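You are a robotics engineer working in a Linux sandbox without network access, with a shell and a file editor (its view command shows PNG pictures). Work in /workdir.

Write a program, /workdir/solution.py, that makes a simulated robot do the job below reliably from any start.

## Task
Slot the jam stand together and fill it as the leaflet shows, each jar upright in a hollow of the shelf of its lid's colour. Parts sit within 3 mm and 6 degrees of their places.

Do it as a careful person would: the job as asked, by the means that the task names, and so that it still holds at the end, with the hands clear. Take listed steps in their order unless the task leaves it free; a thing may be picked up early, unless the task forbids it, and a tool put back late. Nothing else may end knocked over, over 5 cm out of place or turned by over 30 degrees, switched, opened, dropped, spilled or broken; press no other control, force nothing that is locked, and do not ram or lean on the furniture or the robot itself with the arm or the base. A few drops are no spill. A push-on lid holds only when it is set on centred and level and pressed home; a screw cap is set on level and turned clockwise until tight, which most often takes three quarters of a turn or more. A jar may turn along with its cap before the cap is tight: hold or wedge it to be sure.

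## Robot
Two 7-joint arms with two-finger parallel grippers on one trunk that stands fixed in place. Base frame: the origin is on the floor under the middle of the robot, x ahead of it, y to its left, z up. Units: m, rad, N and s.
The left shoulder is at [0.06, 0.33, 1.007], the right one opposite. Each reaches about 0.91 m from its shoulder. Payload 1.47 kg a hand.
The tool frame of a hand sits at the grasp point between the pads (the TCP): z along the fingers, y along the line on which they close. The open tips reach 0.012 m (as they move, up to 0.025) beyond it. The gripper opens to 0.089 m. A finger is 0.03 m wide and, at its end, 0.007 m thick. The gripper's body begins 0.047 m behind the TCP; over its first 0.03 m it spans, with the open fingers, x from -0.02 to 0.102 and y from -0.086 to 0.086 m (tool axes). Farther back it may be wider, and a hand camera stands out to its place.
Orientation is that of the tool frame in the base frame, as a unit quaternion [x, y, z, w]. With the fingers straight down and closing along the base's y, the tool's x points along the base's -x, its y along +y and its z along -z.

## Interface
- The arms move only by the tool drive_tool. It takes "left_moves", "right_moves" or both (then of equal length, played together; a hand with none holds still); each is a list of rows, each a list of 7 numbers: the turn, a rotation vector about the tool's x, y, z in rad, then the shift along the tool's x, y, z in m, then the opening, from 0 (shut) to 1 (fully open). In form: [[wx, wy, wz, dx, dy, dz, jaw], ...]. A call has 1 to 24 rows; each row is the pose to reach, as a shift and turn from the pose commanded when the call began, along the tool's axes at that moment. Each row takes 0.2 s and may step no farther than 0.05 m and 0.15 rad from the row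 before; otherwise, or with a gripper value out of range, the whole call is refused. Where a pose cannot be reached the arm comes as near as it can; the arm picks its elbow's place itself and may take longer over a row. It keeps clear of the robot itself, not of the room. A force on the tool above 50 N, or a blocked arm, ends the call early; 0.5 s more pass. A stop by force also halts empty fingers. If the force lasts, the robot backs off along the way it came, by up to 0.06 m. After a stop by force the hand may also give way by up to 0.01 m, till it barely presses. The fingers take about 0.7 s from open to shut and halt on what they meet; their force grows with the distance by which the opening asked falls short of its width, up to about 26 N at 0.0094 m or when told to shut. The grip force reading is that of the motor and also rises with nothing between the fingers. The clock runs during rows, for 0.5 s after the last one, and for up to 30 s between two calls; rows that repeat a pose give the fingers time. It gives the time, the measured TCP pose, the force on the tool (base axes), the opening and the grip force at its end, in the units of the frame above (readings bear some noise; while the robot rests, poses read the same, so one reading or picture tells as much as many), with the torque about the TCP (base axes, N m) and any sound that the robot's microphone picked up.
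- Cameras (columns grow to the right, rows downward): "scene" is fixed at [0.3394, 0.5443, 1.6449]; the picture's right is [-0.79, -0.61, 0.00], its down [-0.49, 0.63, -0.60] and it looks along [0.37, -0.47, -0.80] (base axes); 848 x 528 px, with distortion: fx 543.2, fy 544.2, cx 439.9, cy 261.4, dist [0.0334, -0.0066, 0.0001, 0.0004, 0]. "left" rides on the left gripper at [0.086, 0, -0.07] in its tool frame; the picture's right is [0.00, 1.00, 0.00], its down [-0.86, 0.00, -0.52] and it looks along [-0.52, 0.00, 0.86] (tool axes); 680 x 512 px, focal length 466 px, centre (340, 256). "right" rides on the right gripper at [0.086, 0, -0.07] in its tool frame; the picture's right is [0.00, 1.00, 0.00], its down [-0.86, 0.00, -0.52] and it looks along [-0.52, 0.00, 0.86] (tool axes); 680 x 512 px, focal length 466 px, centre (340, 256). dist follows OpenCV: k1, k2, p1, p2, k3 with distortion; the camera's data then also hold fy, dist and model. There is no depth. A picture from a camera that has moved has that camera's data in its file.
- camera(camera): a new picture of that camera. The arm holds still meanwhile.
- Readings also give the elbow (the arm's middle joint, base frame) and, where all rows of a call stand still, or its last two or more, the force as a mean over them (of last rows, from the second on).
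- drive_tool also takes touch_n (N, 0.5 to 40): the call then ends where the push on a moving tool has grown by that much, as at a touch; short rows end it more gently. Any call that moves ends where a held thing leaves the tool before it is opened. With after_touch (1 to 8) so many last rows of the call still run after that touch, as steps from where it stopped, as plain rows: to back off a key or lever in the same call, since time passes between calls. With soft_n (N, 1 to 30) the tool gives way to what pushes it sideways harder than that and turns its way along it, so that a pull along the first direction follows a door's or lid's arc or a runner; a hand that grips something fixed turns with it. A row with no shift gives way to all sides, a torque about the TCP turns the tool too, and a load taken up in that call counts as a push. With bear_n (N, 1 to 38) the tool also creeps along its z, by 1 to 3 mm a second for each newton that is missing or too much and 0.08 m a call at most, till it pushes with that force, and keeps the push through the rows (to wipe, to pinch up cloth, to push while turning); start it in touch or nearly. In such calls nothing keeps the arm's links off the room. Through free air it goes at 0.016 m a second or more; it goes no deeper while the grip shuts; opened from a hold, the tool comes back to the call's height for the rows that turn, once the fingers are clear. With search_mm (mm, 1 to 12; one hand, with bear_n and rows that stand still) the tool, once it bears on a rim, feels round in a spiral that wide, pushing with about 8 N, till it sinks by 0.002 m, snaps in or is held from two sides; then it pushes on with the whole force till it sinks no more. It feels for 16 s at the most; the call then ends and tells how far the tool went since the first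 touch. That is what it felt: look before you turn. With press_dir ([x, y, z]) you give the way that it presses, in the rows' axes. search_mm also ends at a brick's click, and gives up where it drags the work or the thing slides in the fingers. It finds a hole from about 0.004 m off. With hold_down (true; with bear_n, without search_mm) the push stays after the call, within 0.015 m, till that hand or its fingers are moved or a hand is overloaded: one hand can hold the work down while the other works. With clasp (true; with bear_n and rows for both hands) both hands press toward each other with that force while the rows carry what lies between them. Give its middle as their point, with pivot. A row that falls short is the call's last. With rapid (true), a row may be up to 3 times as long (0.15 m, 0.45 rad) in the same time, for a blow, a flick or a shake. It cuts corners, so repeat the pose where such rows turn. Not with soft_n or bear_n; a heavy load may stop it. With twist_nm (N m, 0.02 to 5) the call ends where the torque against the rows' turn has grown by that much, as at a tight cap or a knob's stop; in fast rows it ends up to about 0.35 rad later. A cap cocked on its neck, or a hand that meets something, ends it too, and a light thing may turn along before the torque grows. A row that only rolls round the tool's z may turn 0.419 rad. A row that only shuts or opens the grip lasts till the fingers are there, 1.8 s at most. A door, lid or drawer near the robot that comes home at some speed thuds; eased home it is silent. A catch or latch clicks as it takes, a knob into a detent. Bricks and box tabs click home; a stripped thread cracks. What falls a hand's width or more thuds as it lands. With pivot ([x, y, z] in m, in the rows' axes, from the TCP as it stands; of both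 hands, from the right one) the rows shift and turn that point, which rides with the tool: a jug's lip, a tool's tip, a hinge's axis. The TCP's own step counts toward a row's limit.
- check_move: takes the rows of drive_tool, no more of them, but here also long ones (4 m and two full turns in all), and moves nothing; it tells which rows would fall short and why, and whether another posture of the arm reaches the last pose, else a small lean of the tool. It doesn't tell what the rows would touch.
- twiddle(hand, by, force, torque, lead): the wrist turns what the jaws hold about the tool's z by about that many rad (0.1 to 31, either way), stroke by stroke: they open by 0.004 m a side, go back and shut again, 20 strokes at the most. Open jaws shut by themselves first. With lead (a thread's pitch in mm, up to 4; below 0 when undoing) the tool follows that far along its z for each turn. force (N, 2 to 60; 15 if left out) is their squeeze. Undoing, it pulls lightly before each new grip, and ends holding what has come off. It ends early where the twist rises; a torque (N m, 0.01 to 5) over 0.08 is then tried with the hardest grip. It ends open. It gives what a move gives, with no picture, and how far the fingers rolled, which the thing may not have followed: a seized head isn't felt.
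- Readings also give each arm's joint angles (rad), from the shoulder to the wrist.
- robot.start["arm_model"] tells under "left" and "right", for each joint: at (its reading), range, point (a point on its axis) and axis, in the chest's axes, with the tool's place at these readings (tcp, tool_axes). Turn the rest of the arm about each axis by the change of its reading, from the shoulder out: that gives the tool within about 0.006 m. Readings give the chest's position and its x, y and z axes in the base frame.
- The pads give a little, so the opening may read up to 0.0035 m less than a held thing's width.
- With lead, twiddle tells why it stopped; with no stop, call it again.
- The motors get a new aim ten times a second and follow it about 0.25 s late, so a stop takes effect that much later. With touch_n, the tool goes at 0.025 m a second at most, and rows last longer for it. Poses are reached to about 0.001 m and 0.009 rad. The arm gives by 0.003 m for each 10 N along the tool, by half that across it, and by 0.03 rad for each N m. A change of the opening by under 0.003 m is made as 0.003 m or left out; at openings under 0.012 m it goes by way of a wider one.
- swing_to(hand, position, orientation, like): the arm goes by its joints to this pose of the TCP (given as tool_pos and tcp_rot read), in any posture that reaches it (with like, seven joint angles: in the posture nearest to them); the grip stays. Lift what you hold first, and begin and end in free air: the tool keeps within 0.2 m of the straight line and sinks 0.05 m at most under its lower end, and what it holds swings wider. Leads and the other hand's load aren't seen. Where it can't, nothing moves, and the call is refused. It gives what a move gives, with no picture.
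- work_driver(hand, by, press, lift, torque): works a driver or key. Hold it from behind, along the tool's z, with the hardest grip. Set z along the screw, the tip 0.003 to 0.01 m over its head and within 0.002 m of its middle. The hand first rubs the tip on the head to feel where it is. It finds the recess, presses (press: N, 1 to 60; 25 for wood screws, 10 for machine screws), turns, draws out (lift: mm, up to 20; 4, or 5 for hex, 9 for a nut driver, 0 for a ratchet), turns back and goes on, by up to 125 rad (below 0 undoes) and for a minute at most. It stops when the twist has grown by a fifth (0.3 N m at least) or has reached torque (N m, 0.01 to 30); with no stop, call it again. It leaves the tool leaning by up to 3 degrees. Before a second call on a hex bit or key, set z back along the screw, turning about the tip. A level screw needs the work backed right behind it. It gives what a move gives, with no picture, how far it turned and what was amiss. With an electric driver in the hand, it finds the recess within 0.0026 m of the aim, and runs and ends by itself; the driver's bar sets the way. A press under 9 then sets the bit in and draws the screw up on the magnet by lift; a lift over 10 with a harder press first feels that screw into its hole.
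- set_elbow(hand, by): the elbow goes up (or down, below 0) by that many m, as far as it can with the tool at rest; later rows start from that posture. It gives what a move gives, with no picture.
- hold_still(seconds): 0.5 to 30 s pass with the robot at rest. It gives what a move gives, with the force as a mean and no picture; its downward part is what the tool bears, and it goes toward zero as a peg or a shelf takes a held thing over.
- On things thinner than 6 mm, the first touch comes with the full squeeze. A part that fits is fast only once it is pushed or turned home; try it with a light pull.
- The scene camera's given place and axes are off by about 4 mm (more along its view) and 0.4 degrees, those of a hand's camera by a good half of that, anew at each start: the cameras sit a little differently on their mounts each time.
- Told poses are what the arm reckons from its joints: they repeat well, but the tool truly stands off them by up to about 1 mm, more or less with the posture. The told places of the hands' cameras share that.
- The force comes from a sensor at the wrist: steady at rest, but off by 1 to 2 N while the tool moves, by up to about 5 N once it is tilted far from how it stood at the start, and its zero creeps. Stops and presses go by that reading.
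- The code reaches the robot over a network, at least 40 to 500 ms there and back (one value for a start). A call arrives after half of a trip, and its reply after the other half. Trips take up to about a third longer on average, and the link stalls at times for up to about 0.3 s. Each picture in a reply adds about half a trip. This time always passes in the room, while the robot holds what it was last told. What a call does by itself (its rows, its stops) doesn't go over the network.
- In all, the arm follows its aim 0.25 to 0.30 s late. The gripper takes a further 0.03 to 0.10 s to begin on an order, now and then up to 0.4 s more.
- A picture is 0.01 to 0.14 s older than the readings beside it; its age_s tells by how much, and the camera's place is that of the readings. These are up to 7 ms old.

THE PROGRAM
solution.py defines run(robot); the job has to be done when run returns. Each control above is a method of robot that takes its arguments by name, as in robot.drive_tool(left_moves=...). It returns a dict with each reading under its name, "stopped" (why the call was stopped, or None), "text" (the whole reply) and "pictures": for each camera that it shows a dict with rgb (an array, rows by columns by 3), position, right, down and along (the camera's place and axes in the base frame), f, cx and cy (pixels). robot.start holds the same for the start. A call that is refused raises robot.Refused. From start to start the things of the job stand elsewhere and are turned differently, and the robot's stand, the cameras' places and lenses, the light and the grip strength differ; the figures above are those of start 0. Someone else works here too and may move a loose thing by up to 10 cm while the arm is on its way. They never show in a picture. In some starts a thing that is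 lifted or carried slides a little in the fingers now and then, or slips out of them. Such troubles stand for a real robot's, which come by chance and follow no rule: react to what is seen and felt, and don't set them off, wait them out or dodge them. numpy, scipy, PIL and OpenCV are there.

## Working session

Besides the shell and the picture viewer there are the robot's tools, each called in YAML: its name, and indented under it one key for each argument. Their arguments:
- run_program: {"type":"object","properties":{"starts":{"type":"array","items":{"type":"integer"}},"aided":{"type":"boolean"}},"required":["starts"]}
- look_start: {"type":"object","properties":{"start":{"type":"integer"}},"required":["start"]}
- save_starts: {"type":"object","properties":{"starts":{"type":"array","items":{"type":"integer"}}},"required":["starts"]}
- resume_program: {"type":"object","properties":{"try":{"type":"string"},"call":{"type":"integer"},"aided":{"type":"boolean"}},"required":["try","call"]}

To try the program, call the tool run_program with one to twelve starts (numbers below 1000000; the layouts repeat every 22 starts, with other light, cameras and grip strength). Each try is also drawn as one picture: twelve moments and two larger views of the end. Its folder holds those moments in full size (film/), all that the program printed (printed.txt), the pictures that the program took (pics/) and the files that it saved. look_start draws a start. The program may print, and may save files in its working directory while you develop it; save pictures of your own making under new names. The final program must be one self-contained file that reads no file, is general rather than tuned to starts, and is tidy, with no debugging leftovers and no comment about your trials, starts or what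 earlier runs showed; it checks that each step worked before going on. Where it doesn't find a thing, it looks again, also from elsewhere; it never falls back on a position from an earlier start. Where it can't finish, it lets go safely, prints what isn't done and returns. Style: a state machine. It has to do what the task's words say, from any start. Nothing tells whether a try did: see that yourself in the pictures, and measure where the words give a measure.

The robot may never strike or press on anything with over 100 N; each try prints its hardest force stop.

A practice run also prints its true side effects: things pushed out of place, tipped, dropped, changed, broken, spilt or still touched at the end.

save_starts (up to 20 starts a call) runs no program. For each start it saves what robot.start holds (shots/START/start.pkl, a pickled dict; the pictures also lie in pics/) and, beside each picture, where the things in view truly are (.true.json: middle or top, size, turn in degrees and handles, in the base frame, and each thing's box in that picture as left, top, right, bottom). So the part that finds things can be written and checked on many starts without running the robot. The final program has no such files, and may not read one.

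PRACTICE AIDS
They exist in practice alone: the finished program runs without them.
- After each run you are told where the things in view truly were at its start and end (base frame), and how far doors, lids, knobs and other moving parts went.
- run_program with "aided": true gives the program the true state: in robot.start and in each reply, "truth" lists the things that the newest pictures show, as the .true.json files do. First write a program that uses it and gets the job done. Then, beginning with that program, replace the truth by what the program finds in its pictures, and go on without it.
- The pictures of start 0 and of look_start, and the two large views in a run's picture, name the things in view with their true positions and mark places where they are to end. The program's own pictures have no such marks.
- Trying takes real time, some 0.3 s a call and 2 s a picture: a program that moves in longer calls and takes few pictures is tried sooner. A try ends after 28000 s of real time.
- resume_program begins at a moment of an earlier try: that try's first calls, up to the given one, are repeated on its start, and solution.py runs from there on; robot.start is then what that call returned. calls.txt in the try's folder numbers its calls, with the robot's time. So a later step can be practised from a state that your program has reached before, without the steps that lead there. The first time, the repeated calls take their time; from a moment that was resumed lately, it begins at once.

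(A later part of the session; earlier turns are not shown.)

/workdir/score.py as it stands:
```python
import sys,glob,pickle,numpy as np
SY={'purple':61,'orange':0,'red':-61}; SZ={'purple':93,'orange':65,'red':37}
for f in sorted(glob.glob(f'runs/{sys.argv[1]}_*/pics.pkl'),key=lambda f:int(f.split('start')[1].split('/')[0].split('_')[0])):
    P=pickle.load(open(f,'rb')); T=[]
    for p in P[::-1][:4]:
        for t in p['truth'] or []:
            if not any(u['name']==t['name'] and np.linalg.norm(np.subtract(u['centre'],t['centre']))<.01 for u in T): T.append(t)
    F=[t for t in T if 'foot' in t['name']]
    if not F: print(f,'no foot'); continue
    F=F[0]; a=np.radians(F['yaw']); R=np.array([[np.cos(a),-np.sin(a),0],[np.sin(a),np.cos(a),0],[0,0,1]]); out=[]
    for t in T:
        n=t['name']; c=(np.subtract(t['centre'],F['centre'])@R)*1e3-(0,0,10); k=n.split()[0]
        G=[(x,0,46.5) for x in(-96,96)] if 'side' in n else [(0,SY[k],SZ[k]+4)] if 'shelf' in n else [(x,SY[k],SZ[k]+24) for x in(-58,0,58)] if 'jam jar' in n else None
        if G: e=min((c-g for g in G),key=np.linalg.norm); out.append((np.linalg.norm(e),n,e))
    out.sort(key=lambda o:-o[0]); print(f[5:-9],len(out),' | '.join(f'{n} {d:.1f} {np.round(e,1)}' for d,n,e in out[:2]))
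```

```bash
cd /workdir; python3 score.py 026; cat lg.sh br.sh; ./lg.sh 026_30 110 260 | cut -c1-230 | head -150
```

```text
026_start23 14 purple jam jar 4.6 [-4.6  0.   0. ] | purple jam jar 4.4 [-4.3 -1.1  0. ]
026_start26 14 purple jam jar 1.3 [0.2 1.3 0. ] | orange jam jar 1.2 [-0.5  1.1 -0. ]
026_start28 14 orange jam jar 1.8 [-1.3 -0.9  1. ] | orange jam jar 1.7 [-1.2 -0.8  1. ]
026_start30 14 purple jam jar 368.2 [ -72.7 -343.4 -111. ] | purple jam jar 315.8 [  -9.8 -295.5 -111. ]
026_start31 14 orange jam jar 2.5 [ 2.1  1.2 -0. ] | red jam jar 2.2 [ 2.   0.9 -0. ]
026_start32 14 purple jam jar 1.6 [-0.2  1.2  1. ] | red jam jar 1.4 [-0.7 -1.2 -0. ]
026_start33 14 purple jam jar 1.9 [-1.4  1.2  0. ] | red jam jar 1.7 [-1.6  0.5 -0. ]
026_start34 14 orange jam jar 1.6 [ 1.5 -0.3 -0. ] | orange jam jar 1.4 [ 1.1  0.9 -0. ]
026_start36 14 red jam jar 1.2 [ 0.3  1.2 -0. ] | red jam jar 1.1 [ 0.7 -0.8 -0. ]
026_start40 14 purple jam jar 1.9 [-1.2  1.4  0. ] | purple jam jar 1.8 [-1.7  0.6  0. ]
#!/bin/sh
# lg.sh 013_7 from to
awk -v a=$2 -v b=$3 '{if(match($0,/#[0-9]+/))n=substr($0,RSTART+1,RLENGTH-1)+0} n>=a&&n<=b' runs/$(echo $1|sed 's/_/_start/')/log.txt | grep -v "swing by.*dq0.0" | sed 's/the force on the tool changed by as much.*/TOUCH/' | cut -c1-170
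#!/bin/sh
# brief log: states, plans, finds, setbacks
./lg.sh $1 $2 $3 | grep -E "^!!|==|found|forget|SOUND|REFUSED|^(SEEK|INSPECT|PRESS)| off " | cut -c1-150
  #110 t212 l n1 T3 at[628.7 12.3 888.7] home[-0.4 -0.0 4.5] F[0.0 0.0 -1.2] w57.9  TOUCH
  #111 t213 l n1 T8 at[630.0 12.6 884.6] home[0.9 0.3 0.4] F[0.0 0.0 0.2] w57.9  TOUCH
RELEASE #111 t213
  #112 t215 l n2  at[629.0 12.8 884.7] home[-0.1 0.5 0.5] F[0.0 -0.2 0.0] w70.5  
  #113 t216 l n1  at[629.1 12.0 905.0] home[0.0 -0.3 20.8] F[0.2 -0.1 -0.1] w70.5  
  #114 t218 l n4  at[629.1 11.9 993.5] home[0.0 -0.4 109.3] F[0.2 -0.2 -0.3] w70.5  
CHECK #114 t218
  #115 t219 l n5  at[629.2 12.1 994.0] err[0.1 -0.2 -0.6] F[0.1 -0.1 -0.2] w70.5  
  #117 pic 27 left
     fit stand n243 s0.87 d[0.3 0.3 1.5 -0.2 -0.2 -0.5]
     fit shelf n256 s0.94 d[0.0 0.3 0.2 0.9 0.1 0.4]
  off sh[1.4 0.4 0.5]
INSPECT #117 t220
  #118 t222 l n4  at[598.8 29.7 1100.0] err[0.3 0.3 0.0] F[0.1 -0.2 0.3] w70.5  
  #119 t225 l swing by[-267.8 550.1 49.5] dq1.2 off0.0 
  #120 t228 l n5  at[329.6 580.0 1149.4] err[-0.4 0.0 -0.6] F[0.3 -0.3 0.0] w70.5  
  #121 t231 r swing by[300.6 389.1 -49.6] dq0.9 off0.2 
  #122 t234 r n7  at[630.8 -190.4 1044.3] err[-0.4 -0.7 -0.1] F[0.3 -0.5 0.5] w88.8  
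  #123 pic 28 right
  #124 t238 r n14  at[503.5 -97.1 1031.7] err[0.4 0.2 0.7] F[0.1 -0.3 0.5] w88.8  [-0.5 -0.5 1.1 2.4 2.1 0.1 -1.7]
  #125 pic 29 right
  #126 t240 r n3  at[503.9 -98.1 1100.2] err[0.8 -0.8 0.2] F[0.5 -0.7 0.4] w88.8  
  #127 t243 r swing by[50.8 150.8 0.2] dq2.0 off0.1 
  #128 t245 r n7  at[555.3 52.5 1049.5] err[0.6 -0.6 -0.2] F[0.3 -0.3 0.1] w88.8  
  #129 pic 30 right
     fit stand n2286 s0.56 d[-2.0 0.3 -2.5 -1.8 -0.9 -3.0]
     fit shelf n800 s0.67 d[3.4 5.3 0.3 -1.4 -0.5 -3.1]
     fit jar n142 s0.80 d[-6.2 4.7 -0.0 0.1 1.2 -0.8]
     fit jar n186 s0.76 d[-1.3 6.5 -0.0 -0.3 -0.6 -2.1]
     fit jar n222 s0.68 d[-7.9 6.1 -0.0 0.4 -0.7 -1.8]
     fit jar n338 s0.68 d[-6.7 -1.0 0.0 -0.3 -1.1 -2.7]
     fit jar n266 s0.60 d[-1.8 -9.5 -0.0 -0.2 -4.7 -2.7]
     fit jar n101 s0.64 d[0.5 -2.0 0.0 0.9 1.0 -0.5]
     fit shelf n447 s0.85 d[2.6 8.0 5.9 -0.7 -0.0 -2.8]
     fit shelf n367 s0.93 d[-2.4 2.4 -1.6 -0.6 -1.8 -1.8]
     fit side n500 s0.58 d[0.0 6.5 -0.0 -1.8 -2.1 -0.0]
     fit side n569 s0.49 d[0.1 16.4 -1.4 -1.8 -2.1 -0.0]
     fit shelf n821 s0.68 d[-2.3 -0.6 -1.8 -0.3 -0.4 -0.8]
     fit jar n142 s0.80 d[-5.0 2.6 -0.0 -0.1 -0.4 -0.2]
     fit jar n108 s0.70 d[0.2 -1.9 0.0 -0.9 -0.8 0.1]
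     fit jar n203 s0.85 d[-5.2 -6.4 -0.1 0.4 -4.4 -2.7]
     fit jar n179 s0.76 d[-3.8 -4.3 -0.0 0.6 1.6 1.5]
     fit jar n342 s0.77 d[-5.9 -5.6 -0.0 0.9 2.3 2.7]
     fit jar n267 s0.82 d[-1.3 -8.3 -0.0 2.1 -1.2 -2.8]
     fit shelf n367 s0.93 d[-4.0 -2.0 0.4 -0.1 1.0 -0.6]
     fit shelf n444 s0.86 d[-3.2 -2.5 -0.0 0.2 0.8 -0.2]
     fit side n486 s0.72 d[0.0 5.5 -0.8 -0.4 -0.2 -0.0]
     fit side n563 s0.68 d[-0.0 15.7 0.7 -0.2 0.3 -0.0]
  off si[1.5 -0.2 0.3] si[1.3 -0.0 0.1] sh[1.4 -0.3 -0.7]
PLAN #129 t245
  == orange shelf left cost 1.0 lean 0 at[29.0 0.0 19.1] w32 from[595.1 427.7 770.6] to[647.1 -46.2 844.2] 
APPROACH #129 t245
  #130 t256 r n2  at[554.6 52.6 1100.0] err[-0.1 -0.5 0.0] F[0.2 -0.4 -0.1] w88.8  
  #131 t259 r swing by[-224.7 -632.6 50.5] dq1.8 off0.0 
  #132 t261 r n5  at[330.3 -579.9 1150.5] err[0.3 0.1 0.5] F[0.3 -0.4 0.1] w88.8  
  #133 t264 l swing by[236.8 -154.9 -49.3] dq1.6 off0.6 
  #134 t268 l n15  at[565.9 426.0 899.7] err[-0.4 0.2 -0.1] F[0.1 -0.2 -0.2] w43.2  [-0.2 0.2 0.0 2.0 0.0 1.0 -1.7]
  #136 pic 31 left
     fit shelf n341 s0.96 d[-0.9 0.6 0.6 -0.9 -0.6 2.1]
  #137 t272 l n9  at[567.3 426.3 813.3] err[0.3 -0.1 -0.6] F[-0.1 -0.5 0.0] w43.2  [-0.2 0.4 0.0 2.0 0.0 0.7 -1.7]
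  #138 pic 32 left
     fit shelf n252 s0.93 d[-0.6 -0.2 0.2 -0.1 -0.2 0.4]
GRASP #138 t272
  #139 t274 l n2 T3 at[566.8 426.3 790.5] err[-0.3 -0.3 2.2] F[0.4 -0.1 0.3] w43.2  TOUCH
  #140 t275 l n1  at[566.8 426.4 791.8] err[-0.3 -0.2 -0.7] F[0.3 -0.3 -0.2] w43.5  
  #141 t276 l n2  at[566.5 426.4 792.6] err[-0.6 -0.2 0.1] F[0.1 -0.4 -0.1] w31.2  
  #142 pic 33 left
     fit shelf n216 s0.92 d[-0.6 -0.2 -0.9 0.5 0.8 0.2]
  #143 t278 l n1  at[567.1 426.6 812.7] err[-0.0 -0.0 0.2] F[-0.2 -0.2 -0.9] w31.2  
CARRY #143 t278
  #145 t288 l n41  at[620.8 -59.2 923.9] err[0.1 -0.0 0.4] F[0.1 -0.1 -0.6] w31.2  [0.5 0.9 0.2 0.9 -0.2 1.4 -0.6]
  #147 pic 34 left
     fit shelf n217 s0.89 d[-8.2 -2.4 -0.3 0.2 -0.0 -0.4]
     fit stand n215 s0.84 d[-0.0 0.0 1.4 0.5 -0.0 0.4]
     fit side n111 s0.84 d[-0.1 0.2 0.0 -0.0 -0.0 0.0]
     fit side n48 s0.71 d[-0.0 -0.1 0.2 0.0 -0.0 -0.0]
  #148 t291 l n6  at[621.1 -59.0 889.7] err[-0.3 -0.1 0.3] F[0.2 -0.4 -0.6] w31.2  
SEAT #148 t291
  #149 t292 l n1 T3 at[621.3 -58.6 881.8] home[1.4 -4.5 17.6] F[0.0 -0.1 -0.7] w31.2  
  #150 pic 35 left
     fit shelf n217 s0.91 d[0.9 1.2 -0.2 0.1 -0.2 -0.8]
  #151 t294 l n1  at[620.4 -54.2 881.6] home[0.3 0.1 16.5] F[0.1 -0.3 -0.8] w31.2  
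  #152 t295 l n1 T3 at[619.7 -53.7 873.0] home[-0.4 0.6 7.9] F[0.5 -0.2 -1.9] w31.2  TOUCH
  #153 t298 l n1 T8 at[620.3 -54.1 864.0] home[0.2 0.2 -1.1] F[0.3 -0.3 0.2] w31.2  TOUCH
RELEASE #153 t298
  #154 t299 l n2  at[620.3 -54.1 864.0] home[0.2 0.2 -1.1] F[0.1 -0.2 -0.2] w43.5  
  #155 t300 l n1  at[619.7 -55.1 883.9] home[-0.4 -0.8 18.8] F[0.3 -0.3 -0.3] w43.5  
  #156 t302 l n4  at[620.0 -54.7 974.4] home[-0.1 -0.4 109.3] F[0.0 -0.4 0.5] w43.5  
CHECK #156 t302
  #157 t304 l n5  at[619.9 -54.5 974.0] err[-0.1 -0.2 -0.0] F[0.2 -0.1 -0.4] w43.5  
  #159 pic 36 left
     fit stand n478 s0.84 d[0.3 0.5 -3.2 0.3 0.1 0.3]
     fit shelf n321 s0.87 d[-2.3 -2.6 -3.3 -0.4 0.3 -0.4]
  off sh[1.0 -0.6 -0.3]
INSPECT #159 t305
  #160 t307 l n5  at[570.5 -19.5 1100.6] err[-0.1 0.9 0.6] F[0.1 -0.1 0.0] w43.5  
  #161 t309 l swing by[-242.0 599.5 49.5] dq1.2 off0.0 
  #162 t311 l n5  at[330.1 579.9 1150.2] err[0.1 -0.1 0.2] F[0.0 -0.4 -0.4] w43.5  
  #163 t314 r swing by[301.5 389.9 -49.9] dq0.9 off0.2 
  #164 t317 r n7  at[631.7 -188.9 1045.3] err[0.1 0.2 0.2] F[0.5 -0.5 0.4] w88.8  
  #165 pic 37 right
  #166 t320 r n14  at[503.8 -96.6 1031.6] err[0.2 0.1 -0.2] F[0.3 -0.3 0.5] w88.8  [-0.4 -0.5 1.1 2.4 2.1 0.1 -1.8]
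  #167 pic 38 right
  #168 t322 r n3  at[503.7 -96.7 1099.7] err[0.1 -0.0 -0.3] F[0.3 -0.5 0.4] w88.8  
  #169 t325 r swing by[51.9 150.4 1.0] dq2.0 off0.1 
  #170 t327 r n7  at[555.2 53.0 1050.6] err[-0.1 -0.7 0.1] F[0.4 -0.3 0.4] w88.8  
  #171 pic 39 right
     fit stand n2861 s0.59 d[-1.6 0.9 -1.6 -1.6 -0.8 -2.2]
     fit shelf n831 s0.67 d[5.7 6.7 1.6 -1.4 -0.2 -2.8]
     fit shelf n807 s0.62 d[-10.8 -3.3 -0.1 1.4 0.8 -2.8]
     fit jar n338 s0.72 d[-5.2 2.6 0.1 -0.8 -2.2 -2.7]
     fit jar n188 s0.80 d[-4.4 9.6 0.0 -0.3 -1.5 -1.5]
     fit jar n143 s0.85 d[-4.6 2.7 -0.0 -0.0 -0.1 -0.1]
     fit jar n115 s0.66 d[0.6 -3.8 0.0 0.9 0.5 -0.2]
     fit jar n204 s0.87 d[-8.3 -1.8 -0.0 1.1 -2.2 -2.9]
     fit jar n260 s0.85 d[-3.8 -10.0 0.0 1.2 -1.6 -2.4]
     fit side n382 s0.64 d[0.1 10.9 2.3 -1.9 -2.3 -0.0]
     fit side n396 s0.57 d[0.1 -1.7 -1.5 -2.2 -2.5 -0.0]
     fit shelf n438 s0.87 d[-2.1 5.0 4.6 0.0 0.1 -0.5]
     fit shelf n799 s0.70 d[-0.5 -0.8 -0.9 -0.1 -0.1 -0.1]
     fit shelf n830 s0.65 d[3.7 3.5 -1.2 0.1 -0.2 -0.3]
     fit jar n143 s0.85 d[-3.0 0.7 -0.0 0.4 -0.2 -0.1]
     fit jar n120 s0.73 d[1.8 -2.7 -0.0 -0.5 -0.3 0.3]
     fit jar n181 s0.77 d[-2.5 -5.7 -0.1 0.7 1.3 1.5]
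     fit jar n343 s0.75 d[-3.3 -4.7 -0.1 1.3 2.2 2.7]
     fit jar n190 s0.90 d[-3.6 -2.1 -0.0 0.1 0.2 0.2]
     fit jar n260 s0.86 d[3.1 -7.4 -0.1 0.1 0.2 0.4]
     fit side n357 s0.71 d[0.0 11.0 2.2 -0.5 -0.2 -0.0]
     fit side n370 s0.70 d[-0.0 -4.4 1.2 -0.1 -0.0 -0.0]
     fit shelf n436 s0.87 d[-4.8 -2.1 2.0 0.3 0.7 -0.1]
  off si[2.7 -0.1 0.4] si[1.2 -0.2 0.1] sh[1.8 -0.2 -0.7] sh[1.4 -0.4 -0.2]
PRESS #171 t327
!! press [('1.8', 'purple shelf', -1)]
  #172 t341 r n14  at[677.9 26.8 975.0] err[0.1 -0.1 0.0] F[0.3 -0.4 0.4] w0.0  [0.6 0.6 -0.1 1.3 -0.0 0.9 0.3]
  #174 pic 40 right
     fit stand n537 s0.89 d[-0.4 0.2 0.5 -0.6 -0.4 0.5]
  #175 t345 r n7  at[677.4 26.1 919.8] err[0.1 -0.3 -0.4] F[0.5 -0.6 -0.1] w0.0  
  #176 t347 r n1 T3 at[677.5 25.9 895.0] err[0.2 -0.5 -0.2] F[0.3 -0.5 0.3] w0.0  
  #177 t348 r n1 T10 at[673.0 25.0 895.4] err[0.4 0.1 0.3] F[1.4 0.6 1.1] w0.0  
  #178 t349 r n1  at[677.3 26.2 895.3] err[-0.0 -0.2 0.1] F[0.3 -0.6 0.3] w0.0  
  #179 t350 r n3  at[677.7 26.1 975.3] err[0.4 -0.3 0.1] F[0.3 -0.5 0.3] w0.0  
INSPECT #179 t350
  #180 t356 r n22  at[631.2 -189.8 1045.5] err[-0.0 0.1 0.2] F[0.6 -0.3 0.4] w88.8  [0.1 0.1 -0.1 2.0 1.0 0.8 -0.9]
  #181 pic 41 right
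  #182 t360 r n14  at[503.0 -97.5 1031.4] err[0.1 0.2 -0.5] F[0.5 -0.4 0.4] w88.8  [-0.3 -0.4 0.9 2.3 2.4 -0.0 -2.1]
  #183 pic 42 right
  #184 t361 r n3  at[502.9 -98.3 1099.9] err[-0.0 -0.6 -0.1] F[0.5 -0.4 0.4] w88.8  
  #185 t366 r swing by[51.9 150.6 0.0] dq2.9 off0.1 
  #186 t368 r n7  at[554.3 52.6 1050.3] err[0.1 -0.1 -0.3] F[0.3 -0.3 0.3] w88.8  
  #187 pic 43 right
```

```bash
cd /workdir && cat src/f_world.py
```

```text
# ---------------------------------------------------------------- what is known of the table

TABLE_Z = 0.75
TABLE = Boxes.of([(100, 1500, -1200, 1200, 700, TABLE_Z / MM)])
WORK_AREA = np.array([(0.22, -0.8), (1.0, 0.65)])
KINDS = {FOOT: "foot", SIDE: "side", SHELF: "shelf", JAR: "jar"}
KIT = [(FOOT, None), *((SHELF, colour) for colour in STEP_Y), *2 * [(SIDE, None)],
       *3 * [(JAR, colour) for colour in STEP_Y]]
REST_HEIGHT = {FOOT: 20 * MM, SIDE: 18 * MM, SHELF: 23 * MM, JAR: 47 * MM}
SURE = {FOOT: 0.72, SIDE: 0.68, SHELF: 0.68, JAR: 0.58}
PROOF = {FOOT: 60, SIDE: 65, SHELF: 75, JAR: 40}
LABEL_PROOF = 30
DEPTH = {SIDE: TAB * MM, SHELF: (STEM + CROWN) * MM, JAR: HOLLOW_DEPTH * MM}
FACES = {FOOT: [], SIDE: [(0, 90, 0), (0, -90, 0), (0, 0, 0)], SHELF: [(0, 0, 0), (180, 0, 0), (90, 0, 0)],
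         JAR: [(0, 0, 0), (180, 0, 0), (90, 0, 0)]}
LOOSE_DOUBT = {FOOT: spread(0.05, 0.2, 1.5, 0.3), SIDE: spread(0.7, 0.3, 0.7, 0.7),
               SHELF: spread(0.5, 0.5, 1.5, 1), JAR: spread(0.5, 0.1, 1.5, 1)}
SWAY = np.diag([0.02 * DEG, 1 * DEG, 0.2 * DEG, 0.7 * MM, 0.5 * MM, 0.03 * MM])
HUES = {"red": 4, "orange": 43, "purple": 255}


@dataclass(eq=False)
class Part:
    shape: Shape
    colour: str
    pose: np.ndarray
    held: bool = False

    def __str__(self):
        return " ".join(filter(None, (self.colour, KINDS[self.shape])))


@dataclass(eq=False)
class Seat:
    """A place in the stand, in the foot's frame."""
    shape: Shape
    colour: str
    place: np.ndarray
    part: Part = None


def leaflet_seats():
    """The stand's places in the order of the leaflet."""
    seats = [Seat(SIDE, None, level(x * MM, 0, 0)) for x in (-SLOT_X, SLOT_X)]
    tops = {colour: level(0, y * MM, (STEP_Z[colour] + SHELF_THICKNESS) * MM) for colour, y in STEP_Y.items()}
    seats += [Seat(SHELF, colour, top) for colour, top in tops.items()]
    seats += [Seat(JAR, colour, top @ level(x * MM, 0, (JAR_HEIGHT - HOLLOW_DEPTH) * MM))
              for colour, top in tops.items() for x in HOLLOW_X]
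    return seats


def tint(views, T, ring, z=0, share=1.0):
    """Median colour of the share of some points that is nearest to each camera, or None where they are hidden."""
    points, colours = apply(T, np.c_[ring, np.full(len(ring), z)] * MM), []
    for view in views:
        distance = np.linalg.norm(points - view.eye, axis=1)
        at = view.project(points[view.shows(points) & (distance <= np.quantile(distance, share))]).round().astype(int)
        colours += list(view.rgb[at[:, 1], at[:, 0]])
    return np.median(colours, axis=0) if len(colours) > 5 else None


def shows_label(shape, T):
    return shape is JAR and T[2, 2] > 0.8


def colour_of(views, shape, T):
    """The colour of a shelf or of a jar's lid, or None if it has none of the kit's or lacks its white label."""
    rgb = None
    if shape is SHELF:
        rgb = tint(views, T, np.vstack([polygon(x, 0, 24, 16) for x in HOLLOW_X]))
    elif shows_label(shape, T):
        rgb, label = tint(views, T, polygon(0, 0, 16.8, 40)), tint(views, T, polygon(0, 0, 12.5, 40))
        if rgb is None or label is None or label.min() < 1.15 * rgb.min():
            return None
    elif shape is JAR:
        rgb = tint(views, T, polygon(0, 0, 19, 40), -5, 0.25)
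    if rgb is None:
        return None
    hue, saturation, _ = cv2.cvtColor(np.float32([[rgb]]), cv2.COLOR_RGB2HSV)[0, 0]
    colour = min(HUES, key=lambda name: abs(wrap((hue - HUES[name]) * DEG)))
    return colour if saturation > 0.15 and abs(wrap((hue - HUES[colour]) * DEG)) < 40 * DEG else None


def resting(shape, T=np.eye(4)):
    """T, set level at the height at which the shape is laid out."""
    return level(*T[:2, 3], TABLE_Z + REST_HEIGHT[shape], yaw_of(T))


def laid(shape, face, slope=(0, 0)):
    """A shape on one of its faces, with its middle over the origin and its lowest point level with that."""
    axes = turn((*slope, 0)) @ turn(np.array(face) * DEG)
    points = shape.edges.point @ axes.T
    low, high = points.min(0), points.max(0)
    return pose((*-(low + high)[:2] / 2, -low[2]), axes)


def fallen(shape, face, tilt):
    """Attitudes of a shape that has come down on a face, on top of anything, tilted any way."""
    heights = TABLE_Z + np.arange(0, 0.08 if tilt and shape is not JAR else 0.135, 0.018 if tilt else 0.011)
    return [moved(laid(shape, face, slope), height * UP)
            for slope in polygon(0, 0, tilt, 12 if tilt else 1) for height in heights]


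def yaws_of(shape, face=(0, 0, 0)):
    return np.arange(0, 360, 3 if shape is not JAR else 15 if face[0] % 180 else 360) * DEG


def nearest_way(shape, T, like):
    """T, turned to that one of the shape's equal ways round which is nearest to `like`."""
    step = 2 * np.pi / SYMMETRY[shape] if shape is not JAR else 1e-6
    return T @ level(0, 0, 0, step * np.round(yaw_of(inverse(T) @ like) / step))


def around(place, reach):
    return np.array([place[:2] - reach, place[:2] + reach])


class World:
    """The parts found so far, the stand's seats, and the berths in which the parts were laid out."""

    def __init__(self):
        self.parts, self.berths, self.lost = [], [], []
        self.seats = leaflet_seats()

    @property
    def foot(self):
        return next((part for part in self.parts if part.shape is FOOT), None)

    def stand(self):
        return [self.foot] + [seat.part for seat in self.seats if seat.part]

    def missing(self):
        return Counter(KIT) - Counter((part.shape, part.colour) for part in self.parts)

    def lacks(self, shape):
        return any(wanted is shape for wanted, _ in self.missing())

    def forget(self, part):
        self.parts = [other for other in self.parts if other is not part]
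        self.lost.append(part)
        self.fill_seats()

    # -- what is in the way

    def solids(self, *but):
        return Boxes.join([TABLE] + [part.shape.boxes.at(part.pose) for part in self.parts if part not in but])

    def outward(self):
        """Level axes along the foot's edges, with x leading away from the robot."""
        return turn(wrap(4 * yaw_of(self.foot.pose)) / 4 * UP) if self.foot else np.eye(3)

    def backdrop(self):
        """The room beyond the foot that is left to the leaning leaflet."""
        if not self.foot:
            return NOTHING
        beyond = pose((*self.foot.pose[:2, 3], TABLE_Z), self.outward()) @ pose((0.13, 0, 0), turn((0, 35 * DEG, 0)))
        return Boxes.of([(0, 250, -350, 350, 0, 330)]).at(beyond)

    def cover(self, part):
        """All that may hide a part's edges, or crowd them as a tab does its slot's."""
        in_slots = part.shape is SIDE and not part.held and part.pose[2, 2] > 0.98
        slots = Boxes.of([(-20, 20, -85, 85, -18, -0.5)] if in_slots else [])
        others = self.solids(part).at(pose(-MM * UP)).grown(np.array([2, 2, 0]) * MM)
        return Boxes.join([others, slots.at(part.pose)])

    def model(self, first, *others):
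        """The shape that parts make together, in the frame of the first, and all that may hide it."""
        if not others:
            return first.shape, self.cover(first)
        placed = [(part.shape, inverse(first.pose) @ part.pose) for part in (first, *others)]
        edges = Edges.join(shape.edges.at(T) for shape, T in placed)
        tabs = Boxes.join(shape.boxes.at(T).grown(3 * MM) for shape, T in placed if shape in (SIDE, JAR))
        filled = (edges.tone < 0) & tabs.contain(edges.point)
        return (Shape(edges.only(~filled), Boxes.join(shape.boxes.at(T) for shape, T in placed)),
                self.solids(first, *others))

    # -- finding and measuring

    def discover(self, views, shape, guesses, doubt, reaches=(6, 4, 3, 2)):
        """Add the missing parts of a shape that the pictures show near a guess, in a seat or where they were."""
        guesses = guesses + [self.goal(seat) for seat in self.seats if seat.shape is shape and self.is_ready(seat)]
        guesses += [part.pose for part in self.lost if part.shape is shape]

        def fitted(T):
            return fit(views, shape, T, doubt, self.cover(Part(shape, None, T)), reaches)

        fits = [seen for seen in map(fitted, guesses) if seen.support > 0.55]
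        fits += [fitted(seen.pose @ SHELF_UNDERSIDE) for seen in fits if shape is SHELF]
        for seen in sorted(fits, key=lambda seen: -seen.proof):
            colour = colour_of(views, shape, seen.pose)
            free = shape.boxes.at(seen.pose).clearance(self.solids(shape is SIDE and self.foot)) > -6 * MM
            proof = seen.proof + LABEL_PROOF * shows_label(shape, seen.pose)
            if seen.support > SURE[shape] and proof > PROOF[shape] and free and (shape, colour) in self.missing():
                self.parts.append(Part(shape, colour, seen.pose))

    def discover_resting(self, views, area, shapes=KINDS, doubt=spread(0.3, 2, 4, 0.5)):
        for shape in filter(self.lacks, shapes):
            maps = EdgeMaps(views, area, 2 * MM, 0.16, NOTHING)
            self.discover(views, shape, search(maps, shape, [resting(shape)], yaws_of(shape), 24), doubt)

    def discover_anyhow(self, views, area):
        for shape in filter(self.lacks, KINDS):
            fine = EdgeMaps(views, area, 2 * MM, 0.05 if shape is JAR else 0.16, NOTHING)
            guesses = search(fine, shape, [resting(shape)], yaws_of(shape), 24)
            maps = fine if shape is JAR else EdgeMaps(views, area, 4 * MM, 0.16, NOTHING)
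            for face, tilt in itertools.product(FACES[shape], np.array([0, 10, 20, 32, 45]) * DEG):
                guesses += search(maps, shape, fallen(shape, face, tilt), yaws_of(shape, face), 16)
            self.discover(views, shape, guesses, spread(5, 3, 4, 8), (12, 12, 8, 8, 6, 4, 3, 2))

    def firmness(self, view, parts):
        shape, cover = self.model(*parts)
        return firmness(view, shape, parts[0].pose, cover)

    def measure(self, views, part, doubt, **options):
        """Refine a part's pose where the pictures show it there; returns the fit."""
        seen = refit(views, part.shape, part.pose, doubt, self.cover(part), **options)
        if seen.support > SURE[part.shape]:
            part.pose = seen.pose
        return seen

    def sees(self, view, part, doubt, **options):
        return self.measure([view], part, doubt, **options).support > SURE[part.shape]

    def locate_stand(self, views):
        """Refine the pose of all that is built so far, or find where it has been moved to; False if unseen."""
        shape, cover = self.model(*self.stand())
        doubt = spread(0.05, 1, 3, 0.4)
        seen = refit(views, shape, resting(FOOT, self.foot.pose), doubt, cover)
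        if seen.count and seen.evidence < 0.6:
            maps = EdgeMaps(views, around(self.foot.pose[:3, 3], 0.14), 2 * MM, 0.16, cover)
            places = search(maps, shape, [resting(FOOT)], yaw_of(self.foot.pose) + np.arange(-60, 61, 2) * DEG, 6)
            fits = [fit(views, shape, T, doubt, cover) for T in places]
            seen = max([seen] + [f for f in fits if f.evidence > 0.7 and f.count > 100], key=lambda f: f.evidence)
        if seen.evidence < 0.6:
            return False
        change = seen.pose @ inverse(self.foot.pose)
        for part in self.stand():
            part.pose = change @ part.pose
        return True

    def align(self, view, parts):
        """Take the arm's small errors out of a view's camera pose, by the parts that it shows."""
        shape, cover = self.model(*parts)
        T = parts[0].pose
        seen = fit([view], shape, T, adjoint(pose(view.eye - T[:3, 3])) @ spread(0.1, 0.1, 0.4, 0.3), cover, (3, 2, 2))
        view.told = T @ inverse(seen.pose) @ view.told

    def measure_foot(self, views):
        """Measure the foot on its own, as the stand on it may sway by several millimetres."""
        fits = [fit(views, FOOT, self.foot.pose @ level(x * MM, 0, 0), LOOSE_DOUBT[FOOT], self.cover(self.foot))
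                for x in (0, -4, 4, -8, 8)]
        seen = max(fits, key=lambda seen: seen.support)
        if seen.evidence > 0.6:
            self.foot.pose = seen.pose

    def review(self, views):
        """Measure each part that the pictures should show, and forget those that are no longer there."""
        if self.foot and sum(self.firmness(view, self.stand()) for view in views) > 60:
            self.locate_stand(views)
        shown = [part for part in self.parts if sum(self.firmness(view, [part]) for view in views) > 20]
        loaded = [bearer.part for seat in self.seats if seat.part for bearer in self.bearers(seat)]
        for aligned in (False, True) if shown else ():
            for view in views if aligned else []:
                self.align(view, shown)
            for part in sorted(shown, key=lambda part: -part.pose[2, 3]):
                if part.shape is FOOT:
                    self.measure_foot(views)
                elif part.shape is SIDE and part in loaded:
                    self.measure(views, part, adjoint(pose(axes=part.pose[:3, :3])) @ SWAY, starts=6)
                elif self.measure(views, part, LOOSE_DOUBT[part.shape], starts=6).support < 0.5 and aligned:
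                    if part not in loaded:
                        self.forget(part)

    # -- the stand

    def bearers(self, seat):
        """The seats whose parts carry this one's."""
        below = {SIDE: None, SHELF: (SIDE, None), JAR: (SHELF, seat.colour)}[seat.shape]
        return [other for other in self.seats if (other.shape, other.colour) == below]

    def goal(self, seat):
        """Where a seat's part has to go in, as the parts that carry it stand."""
        bearers = self.bearers(seat)
        if seat.shape is SIDE:
            return self.foot.pose @ seat.place
        if seat.shape is JAR:
            shelf = nearest_way(SHELF, bearers[0].part.pose, self.foot.pose)
            return shelf @ inverse(bearers[0].place) @ seat.place
        a, b = (apply(side.part.pose, seat.place[:3, 3]) for side in bearers)
        return level(*(a + b)[:2] / 2, (self.foot.pose @ seat.place)[2, 3], np.arctan2(*(b - a)[1::-1]))

    def is_ready(self, seat):
        return self.foot and all(bearer.part for bearer in self.bearers(seat))

    def sits_in(self, part, seat):
        """Whether all of a part has entered a seat, if not yet gone home; the stand may sway."""
        if (part.shape, part.colour) != (seat.shape, seat.colour) or not self.is_ready(seat):
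            return False
        place = self.goal(seat) if seat.shape is JAR else self.foot.pose @ seat.place
        points = part.shape.edges.point
        off = abs(apply(inverse(nearest_way(part.shape, place, part.pose)) @ part.pose, points) - points).max(0)
        return (off < (14 * MM, 6 * MM, DEPTH[part.shape] - 2 * MM)).all()

    def fill_seats(self):
        for seat in self.seats:
            seat.part = next((part for part in self.parts if self.sits_in(part, seat)), None)

    def next_step(self):
        """The empty seats of the leaflet's first unfinished step, and the loose parts for them."""
        empty = [seat for seat in self.seats if seat.part is None]
        loose = [part for part in self.parts if part not in self.stand()]
        return [[thing for thing in things if (thing.shape, thing.colour) == (empty[0].shape, empty[0].colour)]
                for things in (empty, loose)]

    def faults(self):
        """(distance, seat, push) for each push that the sides, or the shelves on them, need to stand true.

        A sway of the whole stand is taken out at the top shelf.
        """
        filled = [seat for seat in self.seats if seat.part and seat.shape is not JAR]
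        for seat in filter(lambda seat: seat.shape is filled[-1].shape, filled):
            true = inverse(seat.part.pose) @ nearest_way(seat.shape, self.foot.pose @ seat.place, seat.part.pose)
            for push in PUSHES[seat.shape]:
                distance = (apply(true, push.spot) - push.spot) @ push.way
                if distance > 1.5 * MM and (push.way[2] or seat.colour in (None, "purple")):
                    yield distance, seat, push
```

```bash
cd /workdir && ./lg.sh 026_30 0 45 | grep -v " fit " | cut -c1-200 | head -90; cat src/log.py
```

```text
SURVEY #0 t0
  #1 t1 l n2  at[382.6 82.9 1099.5] err[-0.1 0.0 -0.5] F[0.1 -0.1 -0.2] w88.8  
  #2 t5 l swing by[-52.9 496.5 50.4] dq2.4 off0.0 
  #3 t6 l n5  at[330.1 580.6 1149.8] err[0.1 0.6 -0.2] F[0.2 0.1 -0.4] w88.8  
  #4 t8 r n3  at[432.6 -285.5 1100.3] err[0.0 0.4 0.3] F[0.2 -0.4 -0.1] w88.8  
  #5 t12 r swing by[31.8 -127.3 75.3] dq2.5 off0.0 
  #6 t13 r n5  at[464.3 -412.7 1175.7] err[0.4 -0.1 -0.5] F[0.1 0.0 0.0] w88.8  
  #7 pic 0 right
  #8 t16 r swing by[200.0 251.7 1.7] dq0.7 off0.1 
  #9 t19 r n5  at[664.5 -159.8 1176.2] err[-0.1 0.2 -0.0] F[0.3 -0.3 0.1] w88.8  
  #10 pic 1 right
  #11 t23 r swing by[-42.2 139.2 -76.0] dq1.4 off0.4 
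  #12 t26 r n10  at[622.0 -19.9 993.4] err[-0.1 0.5 -0.3] F[0.0 -0.2 -0.1] w88.8  [1.1 0.6 -0.6 1.3 -0.2 1.2 1.5]
  #13 pic 2 right
  #14 t30 r n16  at[613.3 -63.8 994.1] err[0.2 0.3 0.4] F[0.3 -0.2 0.1] w88.8  [0.7 0.1 -0.3 2.0 0.1 0.4 -0.1]
  #15 pic 3 right
  #16 t34 r n16  at[652.5 -84.9 993.5] err[-0.3 -0.6 -0.2] F[-0.1 -0.2 0.0] w88.8  [0.3 0.6 -0.1 1.3 0.6 1.3 -1.7]
  #17 pic 4 right
  #18 t43 r n4  at[652.7 -84.2 1099.7] err[-0.1 0.1 -0.3] F[0.1 -0.1 -0.3] w88.8  
  #19 t47 r swing by[-322.0 -496.0 49.6] dq1.5 off0.0 
  #20 t49 r n5  at[329.7 -579.9 1149.9] err[-0.3 0.1 -0.1] F[-0.1 -0.3 -0.1] w88.8  
  #21 t51 l swing by[132.9 -278.7 26.6] dq0.8 off0.0 
  #22 t53 l n5  at[463.0 302.4 1176.3] err[-0.3 -0.1 0.1] F[0.6 -0.1 0.0] w88.8  
  #23 pic 5 left
  #24 t55 l swing by[221.3 -143.1 0.2] dq0.8 off0.0 
  #25 t57 l n5  at[684.2 159.5 1176.0] err[-0.3 -0.2 -0.2] F[0.6 -0.4 0.1] w88.8  
  #26 pic 6 left
  #27 t61 l swing by[-92.8 219.2 -75.7] dq1.7 off0.2 
  #28 t64 l n9  at[591.9 377.6 1001.0] err[-0.0 -0.5 -0.2] F[0.1 -0.2 -0.2] w88.8  [-0.3 0.2 0.0 1.8 0.6 1.2 -1.8]
  #29 pic 7 left
  #30 t68 l n16  at[565.6 342.3 1001.5] err[-0.2 0.3 0.3] F[0.3 -0.1 -0.2] w88.8  [-0.4 -0.2 0.4 2.4 0.2 0.4 -0.2]
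  #31 pic 8 left
  #32 t72 l n16  at[593.5 307.7 1001.1] err[-0.1 0.5 -0.1] F[0.0 -0.2 -0.2] w88.8  [-0.6 0.3 1.0 1.8 -0.8 1.4 1.9]
  #33 pic 9 left
  mounts ['[1.2 1.1 -1.4 2.0 1.1 2.9]', '[-4.5 -1.8 2.3 0.5 -0.5 -2.4]']
PLAN #33 t72
  == side left cost 1.5 lean 30 at[-12.3 0.0 89.5] w22 from[613.5 172.8 768.4] to[738.1 -19.9 770.0] 
APPROACH #33 t72
  #35 t87 l n29  at[613.0 184.8 967.6] err[-0.2 -0.1 -0.3] F[0.3 -0.2 -0.1] w30.3  [-0.6 0.4 0.7 1.8 0.3 1.0 -1.5]
  #37 pic 10 left
  #38 t90 l n7  at[612.6 184.9 917.7] err[-0.2 -0.4 -0.2] F[0.1 -0.4 -0.3] w30.3  
  #39 pic 11 left
GRASP #39 t90
  #40 t94 l n2 T3 at[613.0 185.2 857.4] err[0.1 -0.3 -0.5] F[0.3 -0.3 -0.1] w30.3  
  #41 t95 l n2  at[612.9 185.3 857.4] err[0.0 -0.2 -0.5] F[0.6 -0.1 0.1] w21.9  
  #42 pic 12 left
  #43 t97 l n1  at[613.4 185.7 878.1] err[0.5 0.2 0.2] F[0.4 -0.2 -0.9] w21.9  
CARRY #43 t97
  #45 t107 l n38  at[726.4 -23.2 919.0] err[0.1 0.1 -0.0] F[0.5 -0.1 -0.7] w21.9  [0.6 0.8 -0.0 1.1 -0.5 0.9 1.1]

# ======== dev logging
import pickle,sys,time,traceback,resource
np.set_printoptions(precision=1,suppress=True,linewidth=200)
_L=open('log.txt','w'); _P=[]; _J=[None]; _T=[0]; _S=[]
def L(*a): _print(*a,file=_L); _L.flush()
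_print=print
def print(*a): _print(f'#{_J[0].robot.n}',*a); L('!!',*a)
def _v(a,k=1e3): return '['+' '.join(f'{x*k:.1f}' for x in a)+']'
class Spy:
    def __init__(s,r): s.r=r; s.start=r.start; s.Refused=r.Refused; s.n=0; s.last=r.start; s.drop=None; s.dropped=set()
    def __getattr__(s,name):
        def call(**k):
            s.n+=1; cut=False
            if name=='drive_tool' and s.drop is not None:
                key=[q for q in k if q.endswith('_moves')][0]; rows=k[key]
                if s.drop<len(rows):
                    k[key]=rows[:s.drop]+[r[:6]+[min(1,r[6]+.25)] for r in (rows+rows[-1:]*2)[s.drop:s.drop+3]]; k[key]=k[key][:24]; cut=True; s.drop=None
                else: s.drop-=len(rows)
            try:
                r=getattr(s.r,name)(**k)
                if cut: r['stopped']='injected drop'
            except s.r.Refused as e: L(f'  #{s.n} REFUSED',name,str(e)[:200]); raise
            _T[0]=r.get('clock',_T[0])
            if name=='camera':
                c=k['camera']; p=dict(r['pictures'][c]); p['rgb']=cv2.imencode('.jpg',np.asarray(p['rgb']),[cv2.IMWRITE_JPEG_QUALITY,92,cv2.IMWRITE_JPEG_SAMPLING_FACTOR,cv2.IMWRITE_JPEG_SAMPLING_FACTOR_444])[1]
                j=_J[0]; a=j.arms.get(c)
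                _P.append(dict(n=s.n,cam=c,pic=p,truth=r.get('truth'),mount=a and a.mount,tool=a and a.pose,width=a and a.width,state=getattr(j,'_state',''),
                   parts=[(KINDS[q.shape],q.colour,q.pose.copy(),q.held) for q in j.world.parts],fits=[]))
                L(f'  #{s.n} pic {len(_P)-1} {c}')
            else:
                s.last=r; x=[l for l in r['text'].split('\n') if 'heard' in l or 'thud' in l]
                if x: L(f'  #{s.n} SOUND',x)
            return r
        return call
def _wrap(cls,name,after):
    f=getattr(cls,name)
    def g(self,*a,**k):
        return after(f,self,*a,**k)
    setattr(cls,name,g)
def _drive(f,self,wp,*a,**k):
    j=_J[0]; step=len(j.world.stand())
    if getattr(j,'_state','')=='carry' and step in DROPS and step not in self.robot.dropped and len(wp)>12:
        self.robot.dropped.add(step); self.robot.drop=int(np.random.default_rng().uniform(0,.85)*len(wp))
    try: return f(self,wp,*a,**k)
    finally:
      if wp:
        e=self.pose[:3,3]-wp[-1][:3,3]; t=_J[0].transfer; h=''; last=self.robot.last
        if t and t.in_hand is not None and getattr(_J[0],'_state','') in('seat','release'): h=' home'+_v(self.pose[:3,3]-(t.end@inverse(t.in_hand))[:3,3])
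        L(f'  #{self.robot.n} t{_T[0]:.0f} {self.hand[0]} n{len(wp)} {"T%g"%k["touch_n"] if "touch_n" in k else ""} at{_v(self.pose[:3,3])}{h or " err"+_v(e)} F{_v(last[self.hand+"_force"],1)} w{self.width*1e3:.1f}',(last['stopped'] or '').split(':')[-1][:42],_v(self.joints,1) if len(wp)>8 else '')
_wrap(Arm,'drive',_drive)
def _swing(f,self,T,like):
    p=self.pose; q=np.array(self.joints); r=f(self,T,like); L(f'  #{self.robot.n} t{_T[0]:.0f} {self.hand[0]} swing by{_v(self.pose[:3,3]-p[:3,3])} dq{abs(self.joints-q).max():.1f} off{abs(np.array(like)-self.joints).max():.1f}',self.robot.last['stopped'] or ''); return r
_wrap(Arm,'swing',_swing)
_refit=refit
def refit(view,shape,guess,*a,**k):
    r=_refit(view,shape,guess,*a,**k)
    if getattr(_J[0],'_state','')!='survey':
        L(f'     fit {KINDS.get(shape,"stand")} n{r.count} s{r.support:.2f} d{_v(twist_of(inverse(guess)@r.pose))}')
        for p in _P[-len(view):]: p['fits'].append((KINDS.get(shape,'foot'),guess,r.pose))
    return r
def _discover(f,self,views,*a):
    n=len(self.parts); f(self,views,*a)
    for p in self.parts[n:]:
        if _J[0]._state!='survey': L(f'     found {p} at{_v(p.pose[:3,3])} z{_v(p.pose[:3,2],100)}')
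        for q in _P[-len(views):]: q['fits'].append((KINDS[p.shape],p.pose,p.pose))
_wrap(World,'discover',_discover)
def _forget(f,self,p): L('     forget',p,_v(p.pose[:3,3])); f(self,p)
_wrap(World,'forget',_forget)
def _state(name):
    def after(f,self):
        self._state=name; L(f'{name.upper()} #{self.robot.n} t{_T[0]:.0f}'); W=self.world
        if name=='plan': _S.append(dict(n=self.robot.n,parts=[(KINDS[q.shape],q.colour,q.pose.tolist()) for q in W.parts],berths=[(KINDS[q.shape],q.colour,q.pose.tolist()) for q in W.berths],mounts={h:a.mount.tolist() for h,a in self.arms.items()}))
        if name=='press': print('press',[(f'{d*1e3:.1f}',str(s.part),int(p.way@(1,2,3))) for d,s,p in self.faults()])
        if name=='plan' and STOP_AFTER and len(W.stand())>STOP_AFTER and not self.faults(): return State.FINISH
        r=f(self); t=self.transfer
        if name=='survey':
            L('  mounts',[_v(twist_of(a.mount)) for a in self.arms.values()])
            if W.missing(): print('missing',[(KINDS[a],b) for a,b in W.missing().elements()])
        if name=='plan' and t and r is State.APPROACH:
            L(f'  == {t.part} {t.arm.hand} cost {t.cost:.1f} lean {np.degrees(np.arccos(-t.grasp.tool[2,2])):.0f} at{_v(t.grasp.tool[:3,3])} w{t.grasp.width*1e3:.0f} from{_v(t.start[:3,3])} to{_v(t.end[:3,3])}','' if t.seat else 'RELAY' if not t.onward else f'PASS lean {np.degrees(np.arccos(-t.onward.grasp.tool[2,2])):.0f} at{_v(t.onward.grasp.tool[:3,3])}')
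        if name in('check','inspect'):
            L('  off',' '.join(f'{KINDS[s.shape][:2]}'+_v(apply(inverse(W.foot.pose),apply(s.part.pose,q))-apply(s.place,q)) for s in W.seats for q in[(0,.061,.108) if s.shape is SIDE else (0,0,0)] if s.part and (name=='inspect' or s.part is t.part)))
        return r
    _wrap(Job,name,after)
for _s in State:
    if _s is not State.END: _state(_s.name.lower())
STOP_AFTER=0; RESUME=None; DROPS=()
def run(robot):
    if RESUME: robot.start['pictures']={c:robot.camera(camera=c)['pictures'][c] for c in ('left','right')}
    spy=Spy(robot); j=_J[0]=Job(spy); j.robot=spy
    try:
        if RESUME:
            SH={v:k for k,v in KINDS.items()}
            j.world.parts,j.world.berths=([Part(SH[k],c,np.array(T)) for k,c,T in RESUME[key]] for key in('parts','berths')); j.world.fill_seats()
            for h,a in j.arms.items(): a.mount=np.array(RESUME['mounts'][h]); a.calibrated=True; a.opening=min(a.width,FULL_OPENING); a.settle()
        j.run(); [j.robot.camera(camera=c) for c in ('scene',)]
    except Exception: traceback.print_exc(file=sys.stdout); traceback.print_exc(file=_L)
    print('t',_T[0],'MB',resource.getrusage(0).ru_maxrss//1024); pickle.dump(_P[:260],open('pics.pkl','wb')); pickle.dump(_S,open('plans.pkl','wb')); _L.close()
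```

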